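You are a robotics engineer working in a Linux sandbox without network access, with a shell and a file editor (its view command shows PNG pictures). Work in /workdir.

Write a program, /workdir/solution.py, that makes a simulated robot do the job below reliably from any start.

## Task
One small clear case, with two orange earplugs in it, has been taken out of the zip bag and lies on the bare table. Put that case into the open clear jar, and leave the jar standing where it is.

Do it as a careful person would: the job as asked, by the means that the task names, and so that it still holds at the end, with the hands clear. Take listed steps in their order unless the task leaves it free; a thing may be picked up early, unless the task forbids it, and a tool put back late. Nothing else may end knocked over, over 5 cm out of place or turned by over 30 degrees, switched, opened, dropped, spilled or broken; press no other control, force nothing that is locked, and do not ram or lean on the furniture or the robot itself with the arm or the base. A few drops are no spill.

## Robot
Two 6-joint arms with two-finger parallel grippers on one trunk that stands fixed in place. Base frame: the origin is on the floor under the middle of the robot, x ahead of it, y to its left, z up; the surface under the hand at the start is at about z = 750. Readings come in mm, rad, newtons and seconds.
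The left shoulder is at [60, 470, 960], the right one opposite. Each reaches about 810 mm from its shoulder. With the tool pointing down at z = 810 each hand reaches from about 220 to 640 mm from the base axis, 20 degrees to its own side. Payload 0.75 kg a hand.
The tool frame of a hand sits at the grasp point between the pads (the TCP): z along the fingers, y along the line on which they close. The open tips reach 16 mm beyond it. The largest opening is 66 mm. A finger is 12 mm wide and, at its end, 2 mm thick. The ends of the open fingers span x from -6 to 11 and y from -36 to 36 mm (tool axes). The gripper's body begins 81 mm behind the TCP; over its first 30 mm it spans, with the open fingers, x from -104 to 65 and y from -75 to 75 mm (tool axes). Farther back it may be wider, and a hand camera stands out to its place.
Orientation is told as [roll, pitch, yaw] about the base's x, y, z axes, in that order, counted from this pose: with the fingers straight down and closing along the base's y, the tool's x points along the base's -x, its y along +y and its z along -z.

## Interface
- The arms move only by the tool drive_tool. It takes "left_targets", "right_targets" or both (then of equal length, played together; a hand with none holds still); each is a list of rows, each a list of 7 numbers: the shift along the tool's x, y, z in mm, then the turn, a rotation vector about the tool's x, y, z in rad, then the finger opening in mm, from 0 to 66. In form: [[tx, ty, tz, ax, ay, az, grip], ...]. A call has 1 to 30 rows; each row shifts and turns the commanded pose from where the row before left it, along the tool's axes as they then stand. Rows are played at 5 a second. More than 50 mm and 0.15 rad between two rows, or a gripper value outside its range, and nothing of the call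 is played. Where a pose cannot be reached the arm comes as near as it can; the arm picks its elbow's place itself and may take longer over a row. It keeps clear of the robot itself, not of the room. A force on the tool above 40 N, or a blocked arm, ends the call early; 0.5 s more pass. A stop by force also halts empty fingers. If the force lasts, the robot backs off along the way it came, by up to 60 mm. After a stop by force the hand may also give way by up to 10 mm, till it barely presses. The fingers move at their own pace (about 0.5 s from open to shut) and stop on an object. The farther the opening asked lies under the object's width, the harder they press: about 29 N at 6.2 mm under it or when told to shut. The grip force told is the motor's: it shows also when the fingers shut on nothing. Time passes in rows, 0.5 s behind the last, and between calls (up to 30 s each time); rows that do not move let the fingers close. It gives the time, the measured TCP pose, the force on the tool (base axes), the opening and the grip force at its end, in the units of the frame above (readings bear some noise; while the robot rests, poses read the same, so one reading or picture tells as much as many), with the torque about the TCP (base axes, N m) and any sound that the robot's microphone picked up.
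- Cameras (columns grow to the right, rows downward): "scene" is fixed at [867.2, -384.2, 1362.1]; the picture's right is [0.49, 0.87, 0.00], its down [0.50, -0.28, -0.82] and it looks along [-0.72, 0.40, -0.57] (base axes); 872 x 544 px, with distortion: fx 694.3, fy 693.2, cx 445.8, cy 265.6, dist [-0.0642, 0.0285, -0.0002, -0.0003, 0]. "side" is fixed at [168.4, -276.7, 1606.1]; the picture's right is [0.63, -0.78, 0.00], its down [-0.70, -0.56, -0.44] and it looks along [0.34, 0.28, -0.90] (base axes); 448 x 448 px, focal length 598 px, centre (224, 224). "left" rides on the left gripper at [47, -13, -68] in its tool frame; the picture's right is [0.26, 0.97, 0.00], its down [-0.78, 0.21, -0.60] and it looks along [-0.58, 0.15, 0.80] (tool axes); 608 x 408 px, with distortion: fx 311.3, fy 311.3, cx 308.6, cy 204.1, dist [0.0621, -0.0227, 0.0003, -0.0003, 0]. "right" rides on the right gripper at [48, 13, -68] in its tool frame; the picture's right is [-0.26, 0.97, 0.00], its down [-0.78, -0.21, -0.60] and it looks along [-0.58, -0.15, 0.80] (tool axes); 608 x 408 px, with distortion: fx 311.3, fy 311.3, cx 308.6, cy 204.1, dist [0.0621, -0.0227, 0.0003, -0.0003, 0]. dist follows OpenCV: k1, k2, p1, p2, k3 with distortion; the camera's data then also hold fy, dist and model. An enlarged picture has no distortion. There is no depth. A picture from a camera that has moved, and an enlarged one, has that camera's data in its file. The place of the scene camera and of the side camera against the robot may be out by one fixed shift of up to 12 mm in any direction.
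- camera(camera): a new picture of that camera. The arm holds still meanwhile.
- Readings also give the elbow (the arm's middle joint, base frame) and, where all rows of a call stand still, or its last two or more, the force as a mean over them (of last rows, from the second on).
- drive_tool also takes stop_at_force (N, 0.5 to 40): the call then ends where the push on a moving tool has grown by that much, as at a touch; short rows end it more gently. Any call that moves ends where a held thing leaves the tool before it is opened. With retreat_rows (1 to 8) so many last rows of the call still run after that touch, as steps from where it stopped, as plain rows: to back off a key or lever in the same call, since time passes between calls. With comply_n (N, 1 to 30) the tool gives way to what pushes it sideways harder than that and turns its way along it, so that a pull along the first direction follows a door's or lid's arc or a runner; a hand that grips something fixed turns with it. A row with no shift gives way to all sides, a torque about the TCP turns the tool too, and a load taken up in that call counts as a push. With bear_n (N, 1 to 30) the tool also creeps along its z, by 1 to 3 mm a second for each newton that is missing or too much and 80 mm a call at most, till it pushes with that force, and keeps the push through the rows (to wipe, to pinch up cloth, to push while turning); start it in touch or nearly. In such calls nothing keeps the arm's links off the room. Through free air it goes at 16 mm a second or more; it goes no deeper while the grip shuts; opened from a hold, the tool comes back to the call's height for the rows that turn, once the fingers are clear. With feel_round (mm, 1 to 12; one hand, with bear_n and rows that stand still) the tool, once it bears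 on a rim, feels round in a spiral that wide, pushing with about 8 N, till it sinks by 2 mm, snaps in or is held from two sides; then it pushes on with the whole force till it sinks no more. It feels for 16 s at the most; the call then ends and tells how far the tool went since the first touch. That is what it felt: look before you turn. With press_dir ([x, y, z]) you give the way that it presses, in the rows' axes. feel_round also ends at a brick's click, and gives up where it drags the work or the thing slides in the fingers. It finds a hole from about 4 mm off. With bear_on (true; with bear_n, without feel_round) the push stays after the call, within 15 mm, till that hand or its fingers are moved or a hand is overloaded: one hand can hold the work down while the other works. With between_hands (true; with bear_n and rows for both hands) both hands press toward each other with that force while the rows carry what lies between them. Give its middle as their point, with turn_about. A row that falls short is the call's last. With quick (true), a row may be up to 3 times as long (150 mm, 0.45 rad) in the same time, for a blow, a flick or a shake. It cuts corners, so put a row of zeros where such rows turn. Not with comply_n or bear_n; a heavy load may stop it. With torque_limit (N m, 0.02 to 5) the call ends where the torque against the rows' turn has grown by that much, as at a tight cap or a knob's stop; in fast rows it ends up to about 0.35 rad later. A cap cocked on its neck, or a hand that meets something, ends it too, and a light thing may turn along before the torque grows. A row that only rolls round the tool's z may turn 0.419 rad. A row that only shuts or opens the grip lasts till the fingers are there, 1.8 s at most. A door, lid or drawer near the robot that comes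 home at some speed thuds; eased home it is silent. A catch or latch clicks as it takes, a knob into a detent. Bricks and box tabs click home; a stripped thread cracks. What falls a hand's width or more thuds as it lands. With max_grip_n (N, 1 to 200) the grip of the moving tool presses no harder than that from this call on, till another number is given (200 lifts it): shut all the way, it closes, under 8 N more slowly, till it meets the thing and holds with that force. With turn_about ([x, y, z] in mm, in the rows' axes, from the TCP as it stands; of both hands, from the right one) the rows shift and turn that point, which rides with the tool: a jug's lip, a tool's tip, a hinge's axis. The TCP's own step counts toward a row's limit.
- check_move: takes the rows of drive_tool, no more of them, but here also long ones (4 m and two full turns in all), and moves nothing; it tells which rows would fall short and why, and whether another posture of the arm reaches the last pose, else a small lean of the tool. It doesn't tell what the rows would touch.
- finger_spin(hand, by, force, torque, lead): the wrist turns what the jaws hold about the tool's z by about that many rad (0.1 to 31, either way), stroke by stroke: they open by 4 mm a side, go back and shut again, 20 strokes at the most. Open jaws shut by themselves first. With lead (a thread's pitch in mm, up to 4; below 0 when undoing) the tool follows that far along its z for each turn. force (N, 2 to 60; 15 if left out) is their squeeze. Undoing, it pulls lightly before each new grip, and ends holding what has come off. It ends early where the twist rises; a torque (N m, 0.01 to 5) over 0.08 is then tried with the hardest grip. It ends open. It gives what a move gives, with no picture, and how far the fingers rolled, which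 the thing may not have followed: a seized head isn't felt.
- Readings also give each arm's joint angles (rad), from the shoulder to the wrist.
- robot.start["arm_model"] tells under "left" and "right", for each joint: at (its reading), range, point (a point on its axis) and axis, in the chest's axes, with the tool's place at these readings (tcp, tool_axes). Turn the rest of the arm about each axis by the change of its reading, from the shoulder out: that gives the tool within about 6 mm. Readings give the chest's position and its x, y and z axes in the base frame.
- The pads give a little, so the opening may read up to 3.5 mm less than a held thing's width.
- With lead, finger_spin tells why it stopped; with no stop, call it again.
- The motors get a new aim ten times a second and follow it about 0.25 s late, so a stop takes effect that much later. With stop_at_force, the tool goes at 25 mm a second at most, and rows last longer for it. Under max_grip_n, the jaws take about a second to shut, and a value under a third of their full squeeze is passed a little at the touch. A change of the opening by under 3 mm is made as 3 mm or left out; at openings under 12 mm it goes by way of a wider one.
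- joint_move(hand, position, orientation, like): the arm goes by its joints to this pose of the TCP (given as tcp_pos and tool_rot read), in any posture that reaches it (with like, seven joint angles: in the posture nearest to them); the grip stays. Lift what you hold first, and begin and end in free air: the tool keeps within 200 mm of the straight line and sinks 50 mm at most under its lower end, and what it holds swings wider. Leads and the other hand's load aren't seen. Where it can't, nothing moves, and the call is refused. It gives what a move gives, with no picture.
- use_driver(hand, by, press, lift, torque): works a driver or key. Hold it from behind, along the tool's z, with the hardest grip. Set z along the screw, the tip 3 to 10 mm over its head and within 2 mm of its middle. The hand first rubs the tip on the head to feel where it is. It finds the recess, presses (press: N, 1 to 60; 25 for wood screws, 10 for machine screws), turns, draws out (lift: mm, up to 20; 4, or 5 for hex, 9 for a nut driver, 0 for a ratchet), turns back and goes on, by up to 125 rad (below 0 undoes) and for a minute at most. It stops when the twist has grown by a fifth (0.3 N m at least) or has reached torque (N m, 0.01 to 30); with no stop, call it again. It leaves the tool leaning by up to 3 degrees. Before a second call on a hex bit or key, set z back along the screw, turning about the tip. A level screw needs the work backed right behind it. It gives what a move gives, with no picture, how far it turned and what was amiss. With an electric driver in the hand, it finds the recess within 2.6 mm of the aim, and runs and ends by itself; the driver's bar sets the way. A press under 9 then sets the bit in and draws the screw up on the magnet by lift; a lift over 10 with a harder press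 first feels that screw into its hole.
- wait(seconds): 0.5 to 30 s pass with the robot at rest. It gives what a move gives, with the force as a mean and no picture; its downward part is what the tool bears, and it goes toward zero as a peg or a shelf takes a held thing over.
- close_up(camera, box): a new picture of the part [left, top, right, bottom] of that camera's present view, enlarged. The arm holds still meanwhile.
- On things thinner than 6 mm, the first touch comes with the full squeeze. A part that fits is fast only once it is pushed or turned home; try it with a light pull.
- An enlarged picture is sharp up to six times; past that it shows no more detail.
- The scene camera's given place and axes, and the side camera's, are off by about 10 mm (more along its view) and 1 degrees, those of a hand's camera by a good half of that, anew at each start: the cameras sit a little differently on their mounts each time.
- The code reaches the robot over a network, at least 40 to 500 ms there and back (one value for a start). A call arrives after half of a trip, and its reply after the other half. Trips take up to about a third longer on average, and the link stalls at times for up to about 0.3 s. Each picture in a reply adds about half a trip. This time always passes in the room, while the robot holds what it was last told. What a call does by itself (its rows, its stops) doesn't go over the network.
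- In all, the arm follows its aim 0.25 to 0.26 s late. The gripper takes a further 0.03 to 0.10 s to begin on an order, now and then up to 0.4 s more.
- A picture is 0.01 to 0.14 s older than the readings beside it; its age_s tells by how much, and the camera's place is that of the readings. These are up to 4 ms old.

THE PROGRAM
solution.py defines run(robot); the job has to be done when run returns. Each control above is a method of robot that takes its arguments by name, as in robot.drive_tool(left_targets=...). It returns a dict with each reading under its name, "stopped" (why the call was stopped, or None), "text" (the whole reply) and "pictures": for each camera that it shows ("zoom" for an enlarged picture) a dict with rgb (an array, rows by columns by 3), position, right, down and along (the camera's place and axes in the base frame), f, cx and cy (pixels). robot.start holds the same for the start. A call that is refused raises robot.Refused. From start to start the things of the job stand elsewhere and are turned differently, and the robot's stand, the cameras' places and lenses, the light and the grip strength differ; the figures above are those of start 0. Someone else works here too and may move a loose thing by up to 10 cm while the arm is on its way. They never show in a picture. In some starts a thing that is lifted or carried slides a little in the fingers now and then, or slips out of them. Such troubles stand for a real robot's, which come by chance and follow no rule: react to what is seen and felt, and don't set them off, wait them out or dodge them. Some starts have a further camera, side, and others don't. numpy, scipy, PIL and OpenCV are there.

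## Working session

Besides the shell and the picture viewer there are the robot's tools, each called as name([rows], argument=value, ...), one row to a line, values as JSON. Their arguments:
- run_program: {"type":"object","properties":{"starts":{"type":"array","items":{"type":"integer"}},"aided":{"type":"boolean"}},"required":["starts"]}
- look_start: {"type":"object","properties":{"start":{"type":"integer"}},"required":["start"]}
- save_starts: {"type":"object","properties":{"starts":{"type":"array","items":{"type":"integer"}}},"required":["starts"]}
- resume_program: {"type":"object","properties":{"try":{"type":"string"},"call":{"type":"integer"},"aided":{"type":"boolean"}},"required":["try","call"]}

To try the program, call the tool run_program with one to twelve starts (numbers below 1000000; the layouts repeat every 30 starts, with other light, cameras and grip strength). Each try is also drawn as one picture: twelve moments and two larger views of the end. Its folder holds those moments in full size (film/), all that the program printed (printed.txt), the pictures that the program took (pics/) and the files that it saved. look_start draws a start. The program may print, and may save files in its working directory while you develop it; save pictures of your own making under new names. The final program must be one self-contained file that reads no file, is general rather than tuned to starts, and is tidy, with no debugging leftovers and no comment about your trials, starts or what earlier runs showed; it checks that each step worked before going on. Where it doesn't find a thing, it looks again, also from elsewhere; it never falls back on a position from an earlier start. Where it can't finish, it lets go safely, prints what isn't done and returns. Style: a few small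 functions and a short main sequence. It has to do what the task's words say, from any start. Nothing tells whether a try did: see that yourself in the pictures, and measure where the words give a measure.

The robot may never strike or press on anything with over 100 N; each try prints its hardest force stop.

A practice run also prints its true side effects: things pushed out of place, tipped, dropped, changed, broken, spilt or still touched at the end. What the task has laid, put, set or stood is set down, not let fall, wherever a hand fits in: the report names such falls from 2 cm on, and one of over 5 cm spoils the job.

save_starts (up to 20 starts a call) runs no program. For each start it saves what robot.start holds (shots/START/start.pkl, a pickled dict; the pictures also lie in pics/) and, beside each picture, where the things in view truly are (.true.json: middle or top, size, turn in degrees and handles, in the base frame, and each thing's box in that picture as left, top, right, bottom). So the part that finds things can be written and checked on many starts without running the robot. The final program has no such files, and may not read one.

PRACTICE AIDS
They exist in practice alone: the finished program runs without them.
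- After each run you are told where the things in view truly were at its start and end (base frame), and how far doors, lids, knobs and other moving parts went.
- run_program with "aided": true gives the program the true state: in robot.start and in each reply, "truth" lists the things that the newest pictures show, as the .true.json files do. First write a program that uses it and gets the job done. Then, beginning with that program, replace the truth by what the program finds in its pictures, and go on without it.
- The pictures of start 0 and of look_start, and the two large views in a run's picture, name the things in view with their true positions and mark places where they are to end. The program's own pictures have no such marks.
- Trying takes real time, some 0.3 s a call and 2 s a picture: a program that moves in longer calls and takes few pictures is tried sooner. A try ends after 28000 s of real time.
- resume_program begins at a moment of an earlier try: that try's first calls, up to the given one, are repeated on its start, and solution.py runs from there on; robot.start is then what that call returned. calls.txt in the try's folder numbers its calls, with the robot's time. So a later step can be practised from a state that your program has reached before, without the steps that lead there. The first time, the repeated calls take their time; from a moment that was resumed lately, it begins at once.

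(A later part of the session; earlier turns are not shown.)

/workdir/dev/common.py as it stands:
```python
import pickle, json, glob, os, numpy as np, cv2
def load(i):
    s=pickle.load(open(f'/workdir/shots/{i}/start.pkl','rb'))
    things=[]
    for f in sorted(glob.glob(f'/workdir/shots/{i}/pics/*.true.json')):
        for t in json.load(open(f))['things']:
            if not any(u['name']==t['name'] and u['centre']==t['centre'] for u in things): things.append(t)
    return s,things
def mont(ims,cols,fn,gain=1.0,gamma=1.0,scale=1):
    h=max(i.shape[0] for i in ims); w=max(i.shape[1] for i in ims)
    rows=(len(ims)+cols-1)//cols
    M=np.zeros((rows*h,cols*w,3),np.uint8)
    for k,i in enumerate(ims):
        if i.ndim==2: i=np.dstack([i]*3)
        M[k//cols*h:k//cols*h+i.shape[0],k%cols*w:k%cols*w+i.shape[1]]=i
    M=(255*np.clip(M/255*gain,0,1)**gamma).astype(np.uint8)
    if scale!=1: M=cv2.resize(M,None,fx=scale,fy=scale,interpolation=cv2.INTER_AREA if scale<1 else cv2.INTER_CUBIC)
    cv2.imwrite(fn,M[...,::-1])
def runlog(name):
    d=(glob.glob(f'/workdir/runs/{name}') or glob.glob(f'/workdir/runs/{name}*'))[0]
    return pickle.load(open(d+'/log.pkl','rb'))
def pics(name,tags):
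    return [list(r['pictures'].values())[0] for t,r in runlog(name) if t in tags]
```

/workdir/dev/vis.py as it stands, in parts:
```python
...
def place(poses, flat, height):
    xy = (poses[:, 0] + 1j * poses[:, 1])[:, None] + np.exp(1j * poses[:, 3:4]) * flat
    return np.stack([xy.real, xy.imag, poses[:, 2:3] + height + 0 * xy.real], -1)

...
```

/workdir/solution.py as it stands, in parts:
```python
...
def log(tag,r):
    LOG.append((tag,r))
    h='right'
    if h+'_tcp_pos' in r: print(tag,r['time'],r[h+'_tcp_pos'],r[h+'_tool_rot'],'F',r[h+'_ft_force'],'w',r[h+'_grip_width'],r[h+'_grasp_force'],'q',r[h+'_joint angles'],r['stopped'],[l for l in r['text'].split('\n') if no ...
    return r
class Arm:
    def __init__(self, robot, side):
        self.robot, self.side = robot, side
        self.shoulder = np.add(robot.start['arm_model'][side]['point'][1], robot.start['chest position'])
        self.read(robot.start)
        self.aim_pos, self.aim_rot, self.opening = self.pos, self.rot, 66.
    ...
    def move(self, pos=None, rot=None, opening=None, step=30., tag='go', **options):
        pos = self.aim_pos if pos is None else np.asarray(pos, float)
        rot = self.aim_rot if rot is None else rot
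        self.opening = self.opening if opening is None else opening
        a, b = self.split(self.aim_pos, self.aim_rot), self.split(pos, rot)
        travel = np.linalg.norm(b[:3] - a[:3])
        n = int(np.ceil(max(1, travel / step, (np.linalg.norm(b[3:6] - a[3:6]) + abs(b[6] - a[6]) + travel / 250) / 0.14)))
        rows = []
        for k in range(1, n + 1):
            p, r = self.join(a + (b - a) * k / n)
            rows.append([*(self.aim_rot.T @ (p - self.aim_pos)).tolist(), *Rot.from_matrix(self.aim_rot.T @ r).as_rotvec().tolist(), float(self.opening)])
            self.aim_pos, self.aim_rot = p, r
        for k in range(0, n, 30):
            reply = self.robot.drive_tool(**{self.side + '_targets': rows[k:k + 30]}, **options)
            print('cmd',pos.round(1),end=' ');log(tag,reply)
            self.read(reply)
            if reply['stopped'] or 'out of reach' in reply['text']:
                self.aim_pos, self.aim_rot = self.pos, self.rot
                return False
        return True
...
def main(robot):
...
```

View /workdir/dev/m.png

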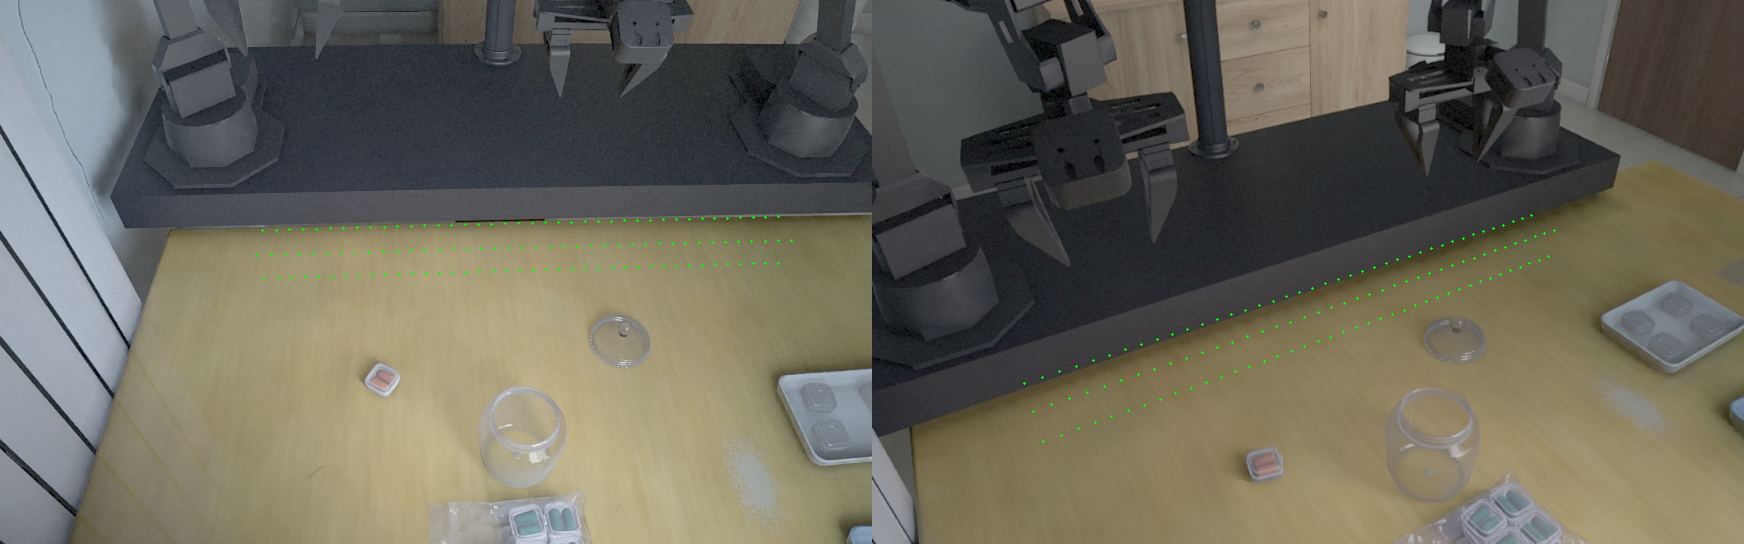

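```bash
cd /workdir/dev; cat > main.py <<'E'
"""Put the loose earplug case into the open jar.

The fixed cameras give rough places. The hand camera, set against the fingers that it sees,
guides the last of each approach. Lengths are in mm, angles in rad.
"""
import cv2
import numpy as np
from scipy.ndimage import map_coordinates, maximum_filter
from scipy.spatial.transform import Rotation

TABLE = 750.
UP = np.array([0., 0., 1.])
FINGERS_DOWN = np.diag([-1., 1., -1.])
TIPS = np.array([0., 0., 16.])      # middle of the fingertips in the tool's axes
MAX_TWIST = 2.75                    # of the wrist, either way
MAX_STRETCH = 575.                  # shoulder to wrist; a straighter arm moves jerkily
OPEN, GRIP_N = 58., 20.

# Shapes as rings of (half width, height): the case's about its middle, the jar's from its rim.
CASE_MIDDLE, JAR_HEIGHT = 8., 100.
CASE_RINGS = ((15.8, -8), (17.8, 2), (15.8, 10))
JAR_RINGS = ((36.8, -14.5), (36, -5), (36.5, -99))
JAR_BELLY = ((40, -98), (44, -87), (48, -70), (49.8, -50), (49.5, -37), (45, -24))
CIRCLE = np.exp(2j * np.pi * np.arange(48) / 48)
SQUARE = CIRCLE / (abs(CIRCLE.real) ** 5 + abs(CIRCLE.imag) ** 5) ** .2

# Weights on log(R, G, B): clear plastic is greyer than the wood, the plugs are redder.
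GREY, RED, NOT_FINGER = (-.5, -.5, 1), (1, -1, 0), (1, 0, -.6)


# ---------------------------------------------------------------- pictures

def grid(*axes):
    return np.stack(np.meshgrid(*axes, indexing='ij'), -1).reshape(-1, len(axes))


def project(view, points):
    d = points - view['position']
    depth = np.maximum(d @ view['along'], 1.)
    x, y = d @ view['right'] / depth, d @ view['down'] / depth
    k1, k2 = view.get('dist', (0, 0))[:2]
    r2 = np.minimum(x * x + y * y, 2.)
    k = 1 + k1 * r2 + k2 * r2 * r2
    return np.stack([view['cx'] + view['f'] * x * k, view['cy'] + view.get('fy', view['f']) * y * k], -1)


def pixels_per_mm(view, point):
    return view['f'] / max((point - view['position']) @ view['along'], 50.)


def sight_line(view, point):
    """The step along the line of sight that goes 1 mm down."""
    ray = point - view['position']
    return ray / -ray[2]


def tint(view, weights, blur):
    """One colour feature of the picture; NaN where the hand or its load is in the way."""
    image = np.log(view['rgb'].astype(np.float32) + 12) @ np.float32(weights)
    return np.where(view.get('hidden', False), np.nan, cv2.GaussianBlur(image, (0, 0), max(blur, .7)))


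def sample(image, uv):
    return map_coordinates(image, [uv[..., 1], uv[..., 0]], order=1, cval=np.nan)


def vote(contrast, full):
    """Mean evidence along a contour, from -1 to 1; unseen points abstain."""
    return np.nan_to_num(np.tanh(contrast / full)).mean(-1)


def normals(uv):
    along = np.gradient(uv, axis=-2)
    return along[..., ::-1] * [-1, 1] / (np.linalg.norm(along, axis=-1, keepdims=True) + 1e-9)


def outline(rings):
    """Silhouette points of a stack of projected rings, and their outward normals."""
    rings = np.stack(rings)
    out = normals(rings[len(rings) // 2])
    return np.take_along_axis(rings, (rings * out).sum(-1).argmax(0)[None, ..., None], 0)[0], out


def climb(score, best, spans, rounds=4, steps=5):
    """Search ever finer grids about best, along the rows of spans."""
    offsets = grid(*[np.linspace(-1, 1, steps)] * len(spans)) @ np.array(spans)
    for k in range(rounds):
        tries = best + offsets / 2 ** k
        scores = score(tries)
        best = tries[scores.argmax()]
    return best, scores.max()


def finger_edges(width, side, back):
    """A finger's four long edges in the tool's axes, at these distances back from its tip."""
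    near, far = 4.9 + .2 * back, -4.9 - .356 * back
    inner, outer = width / 2 + .094 * back, width / 2 + 2 + np.minimum(.445 * back, 23)
    return np.array([np.c_[x, side * y, TIPS[2] - back]
                     for x, y in ((near, outer), (near, inner), (far, inner), (far, outer))])


def fit_mount(view, pos, rot, width):
    """How far the hand camera sits from its given place (tool axes), from the fingers' outlines."""
    lines = []
    for side in (-1, 1):
        edges = finger_edges(width, side, np.linspace(0, 30, 8))
        end = np.linspace(edges[1, 0], edges[2, 0], 10)[1:-1]
        lines += [line[::side] for line in (edges[0, ::-1], end, edges[2])]
    lines = np.array(lines) @ rot.T + pos
    axes, shift = np.array([view['right'], view['down'], 2 * view['along']]), np.zeros(3)
    for span, blur, rounds, steps in ((15, 4, 1, 21), (2, 1.5, 4, 5)):
        image = tint(view, NOT_FINGER, blur)

        def score(shifts):
            uv = project(view, lines - shifts[:, None, None])
            out = 1.5 * blur * normals(uv)
            return vote(sample(image, uv + out) - sample(image, uv - out), .3).mean(-1)

        shift, quality = climb(score, shift, span * axes, rounds, steps)
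    return quality, rot.T @ shift


def shadow_of(view, solids):
    """The pixels that these convex solids cover."""
    mask = np.zeros(view['rgb'].shape[:2], np.uint8)
    for corners in solids:
        uv = project(view, np.linspace(corners[None], corners[:, None], 6).reshape(-1, 3))
        cv2.fillConvexPoly(mask, cv2.convexHull(np.clip(uv, -3000, 3000).astype(np.int32)), 1)
    return cv2.dilate(mask, np.ones((7, 7))) > 0


# ---------------------------------------------------------------- finding the case and the jar

def case_points(view, poses, flat, height):
    """Pixels of points of the case (complex x + iy, height) for poses of x, y, z, yaw."""
    xy = poses[:, :1] + 1j * poses[:, 1:2] + np.exp(1j * poses[:, 3:4]) * flat
    return project(view, np.stack(np.broadcast_arrays(xy.real, xy.imag, poses[:, 2:3] + height), -1))


def case_score(view, grey, red, scale, poses):
    """How much it looks like a grey square on bare wood with two orange plugs along its x."""
    uv, out = outline([case_points(view, poses, half * SQUARE, z) for half, z in CASE_RINGS])
    wall = sample(grey, uv - max(1, .9 * scale) * out)
    edge = vote(wall - sample(grey, uv + max(1.5, 1.2 * scale) * out), .25)
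    length = np.linspace(-7, 7, 5)
    plugs = case_points(view, poses, np.r_[length + 6j, length - 6j], 0)
    around = np.ma.masked_invalid(sample(red, uv + 3 * scale * out)).mean(1, keepdims=True).filled(np.nan)
    walls = np.ma.masked_invalid(wall).mean(1, keepdims=True).filled(np.nan)
    orange = vote(np.minimum(sample(red, plugs) - around, walls - sample(grey, plugs)), .2)
    gap = vote(sample(red, plugs) - sample(red, case_points(view, poses, np.r_[length, length], 0)), .2)
    return edge.clip(0) ** .7 * orange.clip(0) ** .3 + .1 * gap


def find_case(view, near, radius, depth=18.):
    """The case's x, y, z and yaw within radius of near, or None."""
    steps = np.arange(-radius, radius + 1, 4.)
    spots = near[:3] + grid(steps, steps, [0])
    scale = pixels_per_mm(view, near[:3])
    grey, red = tint(view, GREY, .4 * scale), tint(view, RED, .8 * scale)
    top = sample(tint(view, RED, 2 * scale), project(view, spots)).reshape(len(steps), -1)
    top = np.nan_to_num(top, nan=np.nanmedian(red))
    blob = cv2.GaussianBlur(top, (0, 0), 2) - cv2.GaussianBlur(top, (0, 0), 6)
    peaks = np.flatnonzero((blob == maximum_filter(blob, 7)) & (blob > .02))
    fits = []

    def score(poses):
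        return case_score(view, grey, red, scale, poses)

    for spot in [near[:3], *spots[peaks[np.argsort(-blob.flat[peaks])][:6]]]:
        axes = np.eye(4)
        axes[2, :3] = sight_line(view, spot)
        shifts = np.arange(-6, 7, 2.)
        tries = np.r_[spot, 0] + grid(shifts, shifts, np.linspace(-depth, depth, 5), np.arange(12) * np.pi / 12) @ axes
        fits.append(climb(score, tries[score(tries).argmax()], axes * np.c_[[2, 2, depth / 3, .15]]))
    pose, quality = max(fits, key=lambda fit: fit[1])
    note('case', pose, quality, view)  # DBG
    return pose if quality > .45 else None


def jar_points(view, poses, radius, height):
    """Pixels of a ring of the jar for poses of its rim's x, y, z and the offset of its foot."""
    xy = poses[:, :1] + 1j * poses[:, 1:2] - (poses[:, 3:4] + 1j * poses[:, 4:5]) * height / JAR_HEIGHT
    xy = xy + radius * CIRCLE
    return project(view, np.stack(np.broadcast_arrays(xy.real, xy.imag, poses[:, 2:3] + height), -1))


def jar_score(view, grey, gap, poses):
    """How much the neck, the thread, the foot and the belly's outline show."""
    contrasts = []
    for ring in JAR_RINGS:
        uv = jar_points(view, poses, *ring)
        out = gap * normals(uv)
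        outer, inner = sample(grey, uv + out), sample(grey, uv - out)
        contrasts.append(sample(grey, uv) - (outer + inner) / 2 - .3 * abs(outer - inner))
    uv, out = outline([jar_points(view, poses, *ring) for ring in JAR_BELLY])
    contrasts.append(sample(grey, uv - .6 * gap * out) - sample(grey, uv + .6 * gap * out))
    weights = np.array([.35, .15, .25, .25])
    seen = weights @ np.isfinite(contrasts).mean(-1)
    return weights @ vote(np.array(contrasts), .06) / (.75 * seen + .25)


def find_jar(view, near, radius, depth=18.):
    """The middle of the jar's rim within radius of near, or None."""
    scale, axes = pixels_per_mm(view, near), np.eye(5)
    axes[2, :3] = sight_line(view, near)
    steps = np.arange(-radius, radius + 1, 4.)
    tries = np.r_[near, 0, 0] + grid(steps, steps, [0] if scale < 1 else [-.6 * depth, 0, .6 * depth]) @ axes[:3]
    grey = tint(view, GREY, 1.3 * scale)
    size = np.array(grey.shape[::-1])
    tries = tries[(abs(project(view, tries[:, :3]) - size / 2) < size / 2).all(1)]
    if not len(tries):
        return None
    scores = np.concatenate([jar_score(view, grey, max(2.5, 5 * scale), part)
                             for part in np.array_split(tries, len(tries) // 2000 + 1)])
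    grey, fits = tint(view, GREY, .6 * scale), []
    for _ in range(4):
        pose = tries[scores.argmax()]
        scores[np.hypot(*(tries - pose)[:, :2].T) < 10] = -1
        fits.append(climb(lambda poses: jar_score(view, grey, max(2, 3.5 * scale), poses),
                          pose, axes * np.c_[[2, 2, depth / 3, 3, 3]], 5, 3))
    pose, quality = max(fits, key=lambda fit: fit[1])
    note('jar', pose, quality, view)  # DBG
    return pose[:3] if quality > .36 else None


# ---------------------------------------------------------------- the arm

def tool_rotation(yaw, lean=0.):
    """Fingers down, leaned about their closing line, then turned about the vertical."""
    return Rotation.from_euler('yz', [lean, yaw]).as_matrix() @ FINGERS_DOWN


class Arm:
    """One arm, with where it is (pos, rot) and where it was told to be (aim_pos, aim_rot)."""

    def __init__(self, robot, name):
        self.robot, self.name, self.sign = robot, name, 1 if name == 'left' else -1
        self.shoulder = np.add(robot.start['arm_model'][name]['point'][1], robot.start['chest position'])
        self.read(robot.start)
        self.aim_pos, self.aim_rot, self.opening = self.pos, self.rot, OPEN
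        self.mount = fit_mount(robot.start['pictures'][name], self.pos, self.rot, self.width)
        self.load = None

    def read(self, reply):
        self.pos = np.array(reply[self.name + '_tcp_pos'], float)
        self.rot = Rotation.from_euler('xyz', reply[self.name + '_tool_rot']).as_matrix() @ FINGERS_DOWN
        self.width = reply[self.name + '_grip_width']

    def bearing(self, pos):
        return np.arctan2(pos[1] - self.shoulder[1], pos[0] - self.shoulder[0])

    def stretch(self, pos, rot):
        return np.linalg.norm(pos - 200 * rot[:, 2] - self.shoulder)

    def split(self, pos, rot):
        """A pose as place, swing from the vertical and wrist twist, in which paths are straight."""
        axis = np.cross(-UP, rot[:, 2])
        swing = axis * np.arccos(np.clip(-rot[2, 2], -1, 1)) / max(np.linalg.norm(axis), 1e-9)
        flat = Rotation.from_rotvec(-swing).as_matrix() @ rot @ FINGERS_DOWN
        twist = np.arctan2(flat[1, 0], flat[0, 0]) - self.bearing(pos - 200 * rot[:, 2])
        return np.r_[pos, swing, (twist + np.pi) % (2 * np.pi) - np.pi]

    def join(self, parts):
        pos, swing = parts[:3], Rotation.from_rotvec(parts[3:6]).as_matrix()
        return pos, swing @ tool_rotation(parts[6] + self.bearing(pos + 200 * swing[:, 2]))

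    def move(self, pos=None, rot=None, opening=None, step=30., **options):
        """Go to a pose in rows of at most step mm. False if the arm was stopped or fell short."""
        self.opening = self.opening if opening is None else opening
        start = self.split(self.aim_pos, self.aim_rot)
        change = self.split(self.aim_pos if pos is None else pos, self.aim_rot if rot is None else rot) - start
        travel = np.linalg.norm(change[:3])
        turn = np.linalg.norm(change[3:6]) + abs(change[6]) + travel / 250
        count, rows = int(np.ceil(max(1, travel / step, turn / .135))), []
        for k in range(1, count + 1):
            pos, rot = self.join(start + change * k / count)
            rows.append(np.r_[self.aim_rot.T @ (pos - self.aim_pos),
                              Rotation.from_matrix(self.aim_rot.T @ rot).as_rotvec(), self.opening].tolist())
            self.aim_pos, self.aim_rot = pos, rot
        for k in range(0, count, 30):
            reply = self.robot.drive_tool(**{self.name + '_targets': rows[k:k + 30]}, **options)
            self.read(reply)
            note('move', self.aim_pos, self.aim_rot, reply)  # DBG
            if reply['stopped'] or 'out of reach' in reply['text']:
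                self.aim_pos, self.aim_rot = self.pos, self.rot
                return False
        return True

    def creep(self, pos, rot=None, step=6.):
        """A short slow move that makes up for how far the soft arm stands off its aim."""
        return self.move(self.aim_pos + pos - self.pos, rot, step=step)

    def rise(self):
        """Straight up, till the whole hand is well above the jar."""
        missing = TABLE + JAR_HEIGHT + 60 - self.pos[2]
        return missing < 5 or self.move(self.aim_pos + (missing + 10) * UP, step=15)

    def holds(self):
        return self.load is not None and self.width > 12

    def look(self):
        """A hand camera picture, its place set right and the fingers and their load masked."""
        view = dict(self.robot.camera(camera=self.name)['pictures'][self.name])
        if self.width > OPEN - 3:
            self.mount = max(self.mount, fit_mount(view, self.pos, self.rot, self.width), key=lambda fit: fit[0])
        view['position'] = view['position'] + self.rot @ self.mount[1]
        solids = [finger_edges(self.width, side, np.array([0, 52.])).reshape(-1, 3) for side in (-1, 1)]
        solids += [self.load] if self.holds() else []
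        view['hidden'] = shadow_of(view, [solid @ self.rot.T + self.pos for solid in solids])
        view['tool'] = (self.pos, self.rot, self.mount)  # DBG
        return view


# ---------------------------------------------------------------- planning

def hand_points():
    """Points on the fingers, the rail and the two camera housings, in the tool's axes."""
    fingers = [finger_edges(OPEN, side, np.arange(0, 80, 8.)).reshape(-1, 3) for side in (-1, 1)]
    plates = [grid(np.linspace(*xs, 4), np.linspace(-y, y, 7), [z])
              for xs, y, z in (((-26, 26), 75, -81), ((35, 65), 25, -62), ((-118, -30), 25, -81))]
    return np.vstack(fingers), np.vstack(plates)


def jar_gap(points, jar):
    z = points[:, 2] - TABLE
    sideways = np.hypot(*(points - jar)[:, :2].T) - np.interp(z, [0, 30, 65, 85], [40, 48, 50, 39])
    return np.hypot(sideways.clip(0), (z - JAR_HEIGHT).clip(0)).min()


def grasp_point(case, rot):
    """The TCP's place with the tips just above the table, either side of the case."""
    return case[:3] + (4 + 5 * abs(rot[2, 0]) - CASE_MIDDLE) * UP - rot @ TIPS


def plan_grasp(arm, case, jar):
    """The tool rotation that takes the case by two sides, within reach and clear of the jar."""
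    fingers, body = hand_points()

    def cost(quarter, lean):
        rot = tool_rotation(case[3] + quarter * np.pi / 2, lean)
        pos = grasp_point(np.r_[case[:2], TABLE + CASE_MIDDLE], rot)
        twist, stretch = abs(arm.split(pos, rot)[6]), arm.stretch(pos + 50 * UP, rot)
        hand, bulk = np.vstack([fingers, body]) @ rot.T + pos, body @ rot.T + pos
        gap = min(jar_gap(hand + height * UP, jar) for height in (0, 25, 50))
        headroom = (bulk[:, 2] - np.where(bulk[:, 0] < 220, TABLE + 70, TABLE)).min()
        limits = 1000 * (twist > MAX_TWIST) + 200 * (gap < 12) + 200 * (headroom < 25) + 100 * (stretch > MAX_STRETCH + 20)
        margins = 2 * max(0, 40 - gap) + max(0, 55 - headroom) + max(0, stretch - MAX_STRETCH + 15)
        return limits + margins + 20 * abs(lean) + 15 * (quarter % 2) - 2 * twist

    quarter, lean = min(grid(range(4), np.radians(np.arange(-40, 41, 5))), key=lambda choice: cost(*choice))
    note('plan', quarter, np.degrees(lean), cost(quarter, lean))  # DBG
    return tool_rotation(case[3] + quarter * np.pi / 2, lean)


def plan_look_down(arm, point):
    """The least lean that reaches the point, with the camera on the far side where it looks down."""
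    twist = np.copysign(MAX_TWIST, arm.split(arm.aim_pos, arm.aim_rot)[6])
    for lean in np.radians(np.arange(46)):
        rot = tool_rotation(arm.bearing(point) + twist, lean)
        if arm.stretch(point, rot) < MAX_STRETCH:
            break
    return rot


# ---------------------------------------------------------------- the job

def search(arm, find, height):
    """Look for a thing with the fixed cameras, then with the hand camera from place to place."""
    for name in ('side', 'scene'):
        if name in arm.robot.start['pictures']:
            found = find(arm.robot.camera(camera=name)['pictures'][name], np.array([500, 0, height]), 400)
            if found is not None:
                return np.r_[found[:2], height, found[3:]]
    for x, y in ((520, 100), (400, 100), (400, 280), (520, 280), (600, 100), (480, -60)):
        spot = np.array([x, arm.sign * y, height])
        rot = plan_look_down(arm, spot + 100 * UP)
        arm.move(spot - rot @ [-15, 40 * arm.sign, 1020 - height], rot)
        found = find(arm.look(), spot, 160)
        if found is not None:
            return found
    return None


def pick(arm, case, jar):
    """Close in on the case with a look at each step, grip it and lift it."""
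    for _ in range(4):
        rot = plan_grasp(arm, case, jar)
        arm.move(grasp_point(case, rot) - rot @ [-15, 0, 150], rot, OPEN)
        told, case = case, find_case(arm.look(), case, 140)
        if case is None:
            return False
        replanned = plan_grasp(arm, case, jar)
        if np.hypot(*(case - told)[:2]) < 35 and Rotation.from_matrix(rot.T @ replanned).magnitude() < .5:
            break
    rot, heights = replanned, [65, 26]
    for _ in range(6):
        goal = grasp_point(case, rot) + heights[0] * UP
        if not arm.creep(goal, rot, step=12 if heights[0] > 30 else 6):
            return False
        told, case = case, find_case(arm.look(), case, 40, 9.)
        if case is None or np.linalg.norm((case - told)[:3]) > 20:
            return False
        rot = Rotation.from_rotvec(((case[3] - told[3] + np.pi / 4) % (np.pi / 2) - np.pi / 4) * UP).as_matrix() @ rot
        if len(heights) == 1 and np.hypot(*(grasp_point(case, rot) - arm.pos)[:2]) < 7:
            break
        heights = heights[-1:]
    goal = grasp_point(case, rot)
    for _ in range(3):
        arm.creep(goal, rot, step=4)
        if np.linalg.norm(goal - arm.pos) < 3.5:
            break
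    note('low', arm.look())  # DBG
    arm.move(opening=0, max_grip_n=GRIP_N)
    if not 30 < arm.width < 41:
        return False
    arm.load = grid([-20, 20], [-20, 20], [-10, 12]) @ tool_rotation(case[3]).T @ arm.rot + (case[:3] - arm.pos) @ arm.rot * [1, 0, 1]
    note('held', arm.look())  # DBG
    arm.move(arm.aim_pos + 50 * UP, step=8)
    return arm.rise() and arm.holds()


def sight_jar(arm, jar):
    """From beside it, where the hand camera sees all of it, measure where the jar is."""
    for _ in range(4):
        rot = plan_look_down(arm, jar + 45 * UP)
        arm.move(jar - rot @ [8, 85 * arm.sign, 100], rot)
        told, jar = jar, find_jar(arm.look(), jar, 60)
        if jar is None or np.linalg.norm(jar - told) < 20:
            return jar
    return None


def put(arm, jar):
    """Bring the case into the jar's mouth, as deep as the fingers fit, and let go."""
    rot = arm.aim_rot
    for goal in (lambda: jar - rot @ [0, 40 * arm.sign, 70], lambda: jar + 45 * UP):
        if not (arm.creep(goal(), step=10) and arm.holds()):
            return False
        jar = find_jar(arm.look(), jar, 12, 3.)
        if jar is None:
            return False
    for height in (30, 15):
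        if not (arm.creep(jar + height * UP, step=4) and arm.holds()):
            return False
    note('release', arm.look())  # DBG
    arm.move(opening=arm.width + 7)
    arm.load = None
    arm.move(opening=25)
    arm.move(arm.aim_pos + 60 * UP - 20 * rot[:, 2], step=10)
    return True


def lies_in_jar(arm, jar):
    """Whether orange shows on the jar's floor."""
    arm.move(opening=OPEN)
    view = arm.look()
    floor = jar + grid(*[np.arange(-32, 33, 4.)] * 2, [12 - JAR_HEIGHT])
    floor = floor[np.hypot(*(floor - jar)[:, :2].T) <= 32]
    red = sample(tint(view, RED, 2 * pixels_per_mm(view, floor[0])), project(view, floor))
    red = red[np.isfinite(red)]
    note('injar', len(red), np.percentile(red, [20, 50, 95]) if len(red) else None, view)  # DBG
    return len(red) > 40 and np.percentile(red, 95) - np.percentile(red, 20) > .15


def run(robot):
    arms = [Arm(robot, name) for name in ('left', 'right')]
    for arm in arms:
        arm.move(np.array([300, 380 * arm.sign, 1080.]), tool_rotation(0), step=45)
    arm = arms[1]
    for _ in range(6):
        jar = search(arm, find_jar, TABLE + JAR_HEIGHT)
        if jar is None:
            continue
        if not arm.holds():
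            arm.load = None
            case = search(arm, find_case, TABLE + CASE_MIDDLE)
            if case is None:
                continue
            if not pick(arm, case, jar):
                arm.move(opening=OPEN)
                arm.rise()
                continue
        jar = sight_jar(arm, jar)
        if jar is not None and put(arm, jar) and lies_in_jar(arm, jar):
            print('The case is in the jar.')
            return
        arm.rise()
    print('Not done.')
E
cat > trailer.py <<'E'


import pickle
LOG = []
def note(tag, *a):
    LOG.append((tag, a))
    r = lambda x: np.round(np.asarray(x, float), 2).tolist()
    if tag in ('case', 'jar'): s = f'{tag} {r(a[0])} q={a[1]:.2f}'
    elif tag == 'move':
        n = 'left' if np.linalg.norm(np.subtract(a[2]['left_tcp_pos'], a[0])) < np.linalg.norm(np.subtract(a[2]['right_tcp_pos'], a[0])) else 'right'
        extra = [l for l in a[2]['text'].split('\n') if not l.startswith(('left', 'right', 'chest', 'time'))]
        s = f"move t={a[2]['time']} {np.round(a[0])} off={np.round(a[2][n+'_tcp_pos']-a[0],1)} w={a[2][n+'_grip_width']} F={a[2][n+'_ft_force']} {a[2]['stopped'] or ''} {extra or ''}"
    elif tag in ('plan', 'injar'): s = f'{tag} {[x for x in a if not isinstance(x, dict)]}'
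    else: s = tag + ' ' + ' '.join(str(x) for x in a if not isinstance(x, dict))
    open('trace.txt', 'a').write(s + '\n')
_run = run
def run(robot):
    try: _run(robot)
    finally: pickle.dump(LOG, open('log.pkl', 'wb'))
E
cat > build.sh <<'E'
#!/bin/sh
cd /workdir/dev
if [ "$1" = final ]; then grep -v '# DBG$' main.py > ../solution.py; else cat main.py trailer.py > ../solution.py; fi
E
chmod +x build.sh; ./build.sh
cat > t12.py <<'E'
from common import *
import main as M, time
last=[None]
def note(tag,*a): last[0]=a
M.note=note
class R: pass
for i in range(40):
    s,t=load(i)
    J=np.array([x for x in t if x['name']=='knobbed jar'][0]['centre'])
    C=min([x for x in t if x['name']=='earplug case'],key=lambda x:x['centre'][0]+1000*(x['centre'][1]>200))
    line=f'{i:2d}'
    for cam in('scene','side'):
        v=s['pictures'][cam];t0=time.time()
        M.find_case(v,np.array([500,0,758.]),400);p,q=last[0][:2];e=p[:2]-C['centre'][:2]
        line+=f' | C {e[0]:4.0f} {e[1]:4.0f} {p[2]-758:4.0f} y{(np.degrees(p[3])-C["yaw"])%180-90:4.0f} q{q:5.2f} {time.time()-t0:.1f}s';t0=time.time()
        M.find_jar(v,np.array([500,0,850.]),400);p,q=last[0][:2];e=p[:2]-J[:2]
        line+=f' J {e[0]:4.0f} {e[1]:4.0f} {p[2]-850:4.0f} q{q:5.2f} {time.time()-t0:.1f}s'
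    r=R();r.start=s;a=M.Arm(r,'right')
    M.plan_grasp(a,np.r_[C['centre'][:2],758,np.radians(C['yaw']+90)],J)
    print(line,np.round(last[0]),a.mount[0].round(2))
E
python3 t12.py
```

```text
 0 | C   -6    6    1 y  -1 q 0.82 0.6s J   -5    4    2 q 0.82 1.2s | C   -0    7   29 y   2 q 0.89 0.6s J   11   14   -5 q 0.39 1.2s [ 0.  0. -5.] 0.83
 1 | C  -12   14   29 y -90 q 0.72 0.6s J    5   30   12 q 0.26 1.5s | C   -2    8   29 y   0 q 0.96 0.6s J   -5   10    6 q 0.84 0.9s [ 0.  0. -3.] 0.87
 2 | C  -30  -52  -29 y  -5 q 0.66 0.6s J  -13  -11    4 q 0.61 1.4s | C   -8   -1   29 y   1 q 0.93 0.6s J   -9   -3   10 q 0.80 0.9s [ 2.  0. -3.] 0.85
 3 | C  -10    7   26 y  -0 q 0.92 0.6s J  -21   11    3 q 0.78 1.2s | C    1    3   27 y  -2 q 0.89 0.5s J    8    0    3 q 0.75 1.0s [ 2.  0. -5.] 0.9
 4 | C    6  -10   29 y  -1 q 0.94 0.6s J   -7   -8    4 q 0.79 1.2s | C   -2   -2   29 y   1 q 0.90 0.6s J   -1   -1   12 q 0.72 1.1s [ 0.  0. -5.] 0.76
 5 | C   -6   19   10 y   0 q 0.96 0.6s J  -12   10  -10 q 0.89 2.8s | C    1  -13   29 y  -0 q 0.92 0.5s J   -1  -10    0 q 0.77 1.3s [  0. -25.  19.] 0.74
 6 | C  -17    7   -1 y  88 q 0.80 0.6s J  -14    5   -1 q 0.78 3.0s | C   -0   -6   29 y  -1 q 0.91 0.6s J   12   -6   -0 q 0.50 1.3s [ 2.  0. -3.] 0.89
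 7 | C   14    9   16 y  -1 q 0.90 0.6s J   10    6    4 q 0.85 1.1s | C   -8   11   29 y   2 q 0.92 0.6s J    2   15  -10 q 0.57 1.2s [ 0.  0. -4.] 0.77
 8 | C    2  -23  -11 y   1 q 0.86 0.6s J   10    1   12 q 0.75 2.7s | C    5   -1   29 y  -1 q 0.94 0.5s J    6   -2    6 q 0.78 0.8s [ 0.  0. -5.] 0.9
 9 | C   -2  -20   29 y   0 q 0.86 0.6s J   -7  -22   12 q 0.79 1.2s | C   -9   -5   29 y   4 q 0.84 0.6s J   -3   -3    6 q 0.27 1.2s [  1. -25.  29.] 0.91
10 | C    2    2    7 y   0 q 0.87 0.6s J    1    1    1 q 0.74 1.3s | C    7   -5   29 y   1 q 0.96 0.6s J    8   -6   11 q 0.85 0.8s [ 2. 20.  3.] 0.92
11 | C    8   11    2 y  -1 q 0.83 0.6s J   13    5   12 q 0.72 1.1s | C  -20    5   29 y   0 q 0.93 0.5s J  -11    4   -3 q 0.69 1.1s [ 0. 10. -2.] 0.82
12 | C    6    5   29 y   2 q 0.94 0.6s J    3    6   22 q 0.74 2.8s | C    5    3   29 y  -0 q 0.93 0.5s J    6   -0    9 q 0.80 0.9s [ 2. 20. 23.] 0.83
13 | C    6   -1   -1 y  -1 q 0.89 0.6s J   14   -3    8 q 0.81 1.0s | C    2   -2   29 y  -1 q 0.88 0.5s J    6   -3    6 q 0.73 1.0s [ 2. 10. -0.] 0.71
14 | C   29    1   29 y   0 q 0.91 0.6s J   13    2   -0 q 0.78 1.1s | C  -10    8   22 y  -0 q 0.89 0.6s J   -0    8  -12 q 0.59 1.4s [ 2. 10. -2.] 0.9
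15 | C   13   -6    2 y  -1 q 0.93 0.6s J   13   -7   -1 q 0.74 1.2s | C   -0   12   29 y   1 q 0.93 0.6s J    2    7    0 q 0.80 1.0s [ 1.  5. 11.] 0.86
16 | C  -15    1  -10 y   4 q 0.81 0.6s J    9    4   10 q 0.76 2.6s | C  -17    1   29 y   1 q 0.92 0.5s J   -8    4   -2 q 0.64 1.1s [  3. -25.  26.] 0.87
17 | C  -12    8   29 y  -2 q 0.97 0.6s J  -16   10    9 q 0.83 1.2s | C    6   11   29 y   1 q 0.92 0.6s J   13   12    3 q 0.65 1.1s [ 0. 20.  8.] 0.92
18 | C   -5  -25    0 y -89 q 0.79 0.6s J    0  -12   12 q 0.73 1.2s | C   -4   -7   29 y   0 q 0.94 0.6s J   -4   -6   10 q 0.86 0.9s [ 2.  0. -4.] 0.88
19 | C   12   11   10 y   1 q 0.92 0.6s J    4   14   -5 q 0.81 1.3s | C    5    1   27 y   0 q 0.96 0.6s J    4   -6    3 q 0.88 1.0s [ 2.  0. -5.] 0.74
20 | C  -22   -9    2 y -89 q 0.83 0.6s J  -19   -6    2 q 0.76 1.2s | C   -3  -12   29 y  -1 q 0.92 0.6s J   -5   -9    6 q 0.85 0.8s [ 0.  0. -4.] 0.75
21 | C   15    8   29 y   0 q 0.95 0.6s J    4   10    5 q 0.83 1.1s | C    0  -10   29 y   1 q 0.92 0.6s J    6  -10    8 q 0.69 0.9s [ 2.  5. -4.] 0.83
22 | C   21   17  -29 y  -2 q 0.52 0.6s J  400   46  -12 q 0.09 1.6s | C    4    6   29 y  -1 q 0.93 0.6s J    6    4    1 q 0.80 0.9s [ 2.  0. -4.] 0.63
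23 | C  -34  -58  -29 y  -3 q 0.76 0.6s J   -7  -20    5 q 0.64 1.4s | C   -3   -3   29 y  -1 q 0.94 0.6s J   -7    0   -0 q 0.87 0.9s [ 0.  0. -5.] 0.74
24 | C  -21   15   19 y   4 q 0.69 0.6s J  -12   10   22 q 0.70 3.0s | C    0   10   29 y   1 q 0.92 0.6s J    3   10    8 q 0.74 1.1s [  1. -25.  42.] 0.89
25 | C    4   16   22 y   1 q 0.95 0.6s J   -3   19   12 q 0.81 1.4s | C  -11    9   29 y   0 q 0.93 0.6s J   -7    5    3 q 0.82 0.9s [ 0. -5. -2.] 0.66
26 | C   10  -12   29 y  -1 q 0.94 0.6s J    3   -7    8 q 0.84 1.3s | C    2   13   29 y   0 q 0.87 0.6s J   -0    5    1 q 0.74 1.2s [  0. -25.  13.] 0.85
27 | C   10    8  -19 y  -1 q 0.86 0.6s J   11   12  -14 q 0.84 2.5s | C   -5    3   19 y   2 q 0.90 0.6s J  -13    1   -7 q 0.83 1.1s [ 2.  0. -4.] 0.87
28 | C    4   11   16 y  -1 q 0.93 0.6s J    5    9   12 q 0.76 1.3s | C   23    4   29 y  -1 q 0.87 0.6s J   21    1    6 q 0.68 1.3s [ 2.  0. -5.] 0.86
29 | C   -4    4   -3 y   0 q 0.91 0.6s J    1    5    5 q 0.77 1.3s | C    2   -2   29 y   1 q 0.93 0.6s J    4   -4    5 q 0.82 0.9s [  2. -20.  12.] 0.92
30 | C  -32  -11  -20 y  -3 q 0.77 0.6s J    5    5   15 q 0.76 3.1s | C  -13   -7   29 y   0 q 0.89 0.6s J   -7  -14    3 q 0.67 1.0s [ 0.  0. -5.] 0.87
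31 | C   14    1   27 y   0 q 0.93 0.6s J    8    4   12 q 0.78 1.2s | C   -6    5   29 y   1 q 0.85 0.6s J    6    5  -12 q 0.51 1.6s [ 0.  0. -3.] 0.58
32 | C    3   -6   29 y   2 q 0.89 0.6s J   -4  -10   12 q 0.86 1.3s | C    7   -5   29 y   0 q 0.90 0.6s J   15   -5   12 q 0.55 1.3s [ 2.  0. -3.] 0.8
33 | C   -0  -10   -2 y   0 q 0.93 0.6s J   -3   -9   -8 q 0.86 1.2s | C    2   13   29 y   1 q 0.93 0.6s J    6   12   -0 q 0.78 1.0s [ 2.  0. -5.] 0.9
34 | C    4  -12   29 y  -0 q 0.89 0.6s J   -5   -4   12 q 0.60 1.2s | C    3   -0   29 y  -1 q 0.97 0.6s J    4   -3    6 q 0.80 1.0s [ 0.  0. -5.] 0.87
35 | C    4    9   24 y  -2 q 0.93 0.6s J   -1   11   12 q 0.79 1.3s | C   -8   -5   27 y  -1 q 0.94 0.6s J    3   -9   -1 q 0.71 0.9s [  0. -25.  19.] 0.85
36 | C    6   -6   -6 y  -1 q 0.84 0.6s J    5   -6   -9 q 0.84 3.1s | C   -2    8   29 y  -1 q 0.94 0.6s J    2    5    0 q 0.78 0.9s [ 2.  0. -3.] 0.88
37 | C   14    2   -1 y   4 q 0.76 0.6s J   22   18   18 q 0.75 2.8s | C    9   11   29 y   1 q 0.91 0.6s J   17   12    5 q 0.33 1.4s [ 0.  0. -4.] 0.7
38 | C  -15   -7    9 y  -2 q 0.92 0.6s J  -14   -8    3 q 0.86 1.1s | C   -1   24   29 y  -0 q 0.83 0.6s J    3   21    9 q 0.65 1.3s [ 0.  0. -5.] 0.83
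39 | C  -14  -13    1 y  -1 q 0.71 0.6s J  -16  -13   -6 q 0.77 1.2s | C   -7   -2   29 y  -0 q 0.93 0.6s J   -5   -4   12 q 0.80 0.9s [  1. -25.  29.] 0.85
```

```bash
cd /workdir/dev; python3 - <<'E'
s=open('main.py').read()
s=s.replace("""            found = find(arm.robot.camera(camera=name)['pictures'][name], np.array([500, 0, height]), 400)
            if found is not None:
                return np.r_[found[:2], height, found[3:]]
""","""            view = arm.robot.camera(camera=name)['pictures'][name]
            found = find(view, np.array([500, 0, height]), 400)
            if found is not None:
                found[:3] += (found[2] - height) * sight_line(view, found[:3])
                return found
""")
open('main.py','w').write(s)
E
./build.sh; ls /workdir/runs/007_start9
```

```text
calls.txt
film
film.png
log.pkl
pics
printed.txt
solution.py
```

run_program(starts=[120,129,139])

```text
start 120: the program ran to its end; ended at 46 s after 34 calls; force stops 0; side effects: none; picture: runs/008_start120/film.png
truly, at the start (base frame, mm): earplug case middle [414.0, -200.0, 755.0], turned 169.0 degrees; knobbed jar middle [505.0, -48.0, 800.0], turned -160.0 degrees; jar lid middle [350.0, 110.0, 772.0], turned 180.0 degrees; case lid middle [414.0, -200.0, 765.0], turned to -0.0 degrees (shut 0.0, open 170.0); earplug middle [407.0, -200.0, 757.0], turned -98.0 degrees; earplug middle [421.0, -201.0, 757.0], turned 82.0 degrees; case lid middle [594.0, -13.0, 784.0], turned to -0.0 degrees (shut 0.0, open 170.0); earplug middle [593.0, -6.0, 775.0], turned -177.0 degrees; earplug middle [595.0, -20.0, 775.0], turned 3.0 degrees; case lid middle [596.0, -50.0, 784.0], turned to -0.0 degrees (shut 0.0, open 170.0); earplug middle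 [589.0, -52.0, 775.0], turned -80.0 degrees; earplug case middle [594.0, -13.0, 773.0], turned -90.0 degrees; earplug middle [586.0, -11.0, 758.0], turned -81.0 degrees; case lid middle [594.0, -9.0, 766.0], turned to -0.0 degrees (shut 0.0, open 170.0); earplug case middle [596.0, -50.0, 773.0], turned -172.0 degrees; earplug middle [602.0, -49.0, 775.0], turned 101.0 degrees
truly, at the end (base frame, mm): earplug case middle [516.0, -49.0, 757.0], turned 146.0 degrees; knobbed jar middle [507.0, -50.0, 800.0], turned -163.0 degrees; case lid middle [517.0, -49.0, 767.0], turned to -0.0 degrees (shut 0.0, open 170.0); earplug middle [512.0, -47.0, 759.0], turned -121.0 degrees; earplug middle [523.0, -52.0, 759.0], turned 61.0 degrees; case lid middle [596.0, -50.0, 784.0], turned to -0.0 degrees (shut 0.0, open 170.0); earplug middle [589.0, -52.0, 775.0], turned -80.0 degrees; case lid middle [594.0, -13.0, 784.0], turned to -0.0 degrees (shut 0.0, open 170.0); earplug case middle [596.0, -50.0, 773.0], turned -172.0 degrees; earplug middle [602.0, -49.0, 775.0], turned 101.0 degrees; earplug middle [595.0, -20.0, 775.0], turned 3.0 degrees; case lid middle [595.0, -46.0, 766.0], turned to -0.0 degrees (shut 0.0, open 170.0); earplug middle [593.0, -6.0, 775.0], turned -177.0 degrees; earplug case middle [594.0, -13.0, 773.0], turned -90.0 degrees; earplug middle [596.0, -53.0, 758.0], turned 3.0 degrees; case lid middle [594.0, -9.0, 766.0], turned to -0.0 degrees (shut 0.0, open 170.0)
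truly, parts that move: case lid turns from 0 (shut) to 170 (open) degrees: -0 at the start, -0 to -0 on the way, -0 at the end; case lid turns from 0 (shut) to 170 (open) degrees: -0 at the start, -0 to -0 on the way, -0 at the end; case lid turns from 0 (shut) to 170 (open) degrees: -0 at the start, -0 to -0 on the way, -0 at the end; case lid turns from 0 (shut) to 170 (open) degrees: -0 at the start, -0 to -0 on the way, -0 at the end; case lid turns from 0 (shut) to 170 (open) degrees: -0 at the start, -0 to -0 on the way, -0 at the end; case lid turns from 0 (shut) to 170 (open) degrees: -0 at the start, -0 to -0 on the way, -0 at the end; case lid turns from 0 (shut) to 170 (open) degrees: -0 at the start, -0 to -0 on the way, -0 at the end; case lid turns from 0 (shut) to 170 (open) degrees: -0 at the start, -0 to -0 on the way, -0 at the end
The case is in the jar.

start 129: the program ran to its end; ended at 75 s after 51 calls; force stops 1, the hardest at 66 N; side effects: none; picture: runs/008_start129/film.png
truly, at the start (base frame, mm): earplug case middle [405.0, -71.0, 755.0], turned -164.0 degrees; knobbed jar middle [505.0, -48.0, 800.0], turned -160.0 degrees; case lid middle [405.0, -71.0, 765.0], turned to -0.0 degrees (shut 0.0, open 170.0); earplug middle [399.0, -74.0, 757.0], turned -71.0 degrees; earplug middle [411.0, -68.0, 757.0], turned 109.0 degrees; jar lid middle [350.0, 110.0, 772.0], turned 180.0 degrees; case lid middle [596.0, -50.0, 784.0], turned to -0.0 degrees (shut 0.0, open 170.0); earplug middle [589.0, -52.0, 775.0], turned -80.0 degrees; earplug case middle [596.0, -50.0, 773.0], turned -172.0 degrees; earplug middle [602.0, -49.0, 775.0], turned 101.0 degrees; case lid middle [594.0, -13.0, 784.0], turned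 to -0.0 degrees (shut 0.0, open 170.0); case lid middle [595.0, -46.0, 766.0], turned to -0.0 degrees (shut 0.0, open 170.0); earplug middle [595.0, -20.0, 775.0], turned 3.0 degrees; earplug middle [596.0, -53.0, 758.0], turned 3.0 degrees; earplug case middle [594.0, -13.0, 773.0], turned -90.0 degrees; earplug middle [593.0, -6.0, 775.0], turned -177.0 degrees
truly, at the end (base frame, mm): earplug case middle [512.0, -30.0, 757.0], turned -34.0 degrees; knobbed jar middle [504.0, -47.0, 800.0], turned -160.0 degrees; case lid middle [512.0, -30.0, 767.0], turned to -0.0 degrees (shut 0.0, open 170.0); earplug middle [519.0, -31.0, 759.0], turned 64.0 degrees; earplug middle [505.0, -23.0, 759.0], turned -123.0 degrees; case lid middle [596.0, -50.0, 784.0], turned to -0.0 degrees (shut 0.0, open 170.0); earplug middle [589.0, -52.0, 775.0], turned -80.0 degrees; case lid middle [594.0, -13.0, 784.0], turned to -0.0 degrees (shut 0.0, open 170.0); earplug middle [595.0, -20.0, 775.0], turned 3.0 degrees; earplug case middle [596.0, -50.0, 773.0], turned -172.0 degrees; earplug middle [602.0, -49.0, 775.0], turned 101.0 degrees; earplug middle [593.0, -6.0, 775.0], turned -177.0 degrees; earplug case middle [594.0, -13.0, 773.0], turned -90.0 degrees; case lid middle [595.0, -46.0, 766.0], turned to -0.0 degrees (shut 0.0, open 170.0); case lid middle [594.0, -9.0, 766.0], turned to -0.0 degrees (shut 0.0, open 170.0); earplug middle [596.0, -53.0, 758.0], turned 3.0 degrees
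truly, parts that move: case lid turns from 0 (shut) to 170 (open) degrees: -0 at the start, -0 to -0 on the way, -0 at the end; case lid turns from 0 (shut) to 170 (open) degrees: -0 at the start, -0 to -0 on the way, -0 at the end; case lid turns from 0 (shut) to 170 (open) degrees: -0 at the start, -0 to -0 on the way, -0 at the end; case lid turns from 0 (shut) to 170 (open) degrees: -0 at the start, -0 to -0 on the way, -0 at the end; case lid turns from 0 (shut) to 170 (open) degrees: -0 at the start, -0 to -0 on the way, -0 at the end; case lid turns from 0 (shut) to 170 (open) degrees: -0 at the start, -0 to -0 on the way, -0 at the end; case lid turns from 0 (shut) to 170 (open) degrees: -0 at the start, -0 to -0 on the way, -0 at the end; case lid turns from 0 (shut) to 170 (open) degrees: -0 at the start, -0 to -0 on the way, -0 at the end
The case is in the jar.

start 139: the program ran to its end; ended at 56 s after 40 calls; force stops 0; side effects: none; picture: runs/008_start139/film.png
truly, at the start (base frame, mm): earplug case middle [530.0, -188.0, 755.0], turned -14.0 degrees; knobbed jar middle [605.0, -48.0, 800.0], turned -160.0 degrees; jar lid middle [450.0, 110.0, 772.0], turned 180.0 degrees; case lid middle [530.0, -188.0, 765.0], turned to -0.0 degrees (shut 0.0, open 170.0); earplug middle [523.0, -187.0, 757.0], turned -101.0 degrees; earplug middle [537.0, -189.0, 757.0], turned 79.0 degrees
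truly, at the end (base frame, mm): earplug case middle [603.0, -31.0, 757.0], turned 2.0 degrees; knobbed jar middle [605.0, -48.0, 800.0], turned -160.0 degrees; case lid middle [603.0, -31.0, 767.0], turned to -0.0 degrees (shut 0.0, open 170.0); earplug middle [604.0, -29.0, 759.0], turned 91.0 degrees; earplug middle [593.0, -29.0, 759.0], turned -89.0 degrees; case lid middle [696.0, -50.0, 784.0], turned to -0.0 degrees (shut 0.0, open 170.0); earplug middle [689.0, -52.0, 775.0], turned -80.0 degrees; case lid middle [694.0, -13.0, 784.0], turned to -0.0 degrees (shut 0.0, open 170.0); earplug middle [695.0, -20.0, 775.0], turned 3.0 degrees; earplug case middle [696.0, -50.0, 773.0], turned -172.0 degrees; earplug middle [702.0, -49.0, 775.0], turned 101.0 degrees; earplug middle [693.0, -6.0, 775.0], turned -177.0 degrees; case lid middle [695.0, -46.0, 766.0], turned to -0.0 degrees (shut 0.0, open 170.0); earplug case middle [694.0, -13.0, 773.0], turned -90.0 degrees; case lid middle [694.0, -9.0, 766.0], turned to -0.0 degrees (shut 0.0, open 170.0); earplug middle [696.0, -53.0, 758.0], turned 3.0 degrees
truly, parts that move: case lid turns from 0 (shut) to 170 (open) degrees: -0 at the start, -0 to -0 on the way, -0 at the end; case lid turns from 0 (shut) to 170 (open) degrees: -0 at the start, -0 to -0 on the way, -0 at the end; case lid turns from 0 (shut) to 170 (open) degrees: -0 at the start, -0 to -0 on the way, -0 at the end; case lid turns from 0 (shut) to 170 (open) degrees: -0 at the start, -0 to -0 on the way, -0 at the end; case lid turns from 0 (shut) to 170 (open) degrees: -0 at the start, -0 to -0 on the way, -0 at the end; case lid turns from 0 (shut) to 170 (open) degrees: -0 at the start, -0 to -0 on the way, -0 at the end; case lid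 turns from 0 (shut) to 170 (open) degrees: -0 at the start, -0 to -0 on the way, -0 at the end; case lid turns from 0 (shut) to 170 (open) degrees: -0 at the start, -0 to -0 on the way, -0 at the end
The case is in the jar.
```

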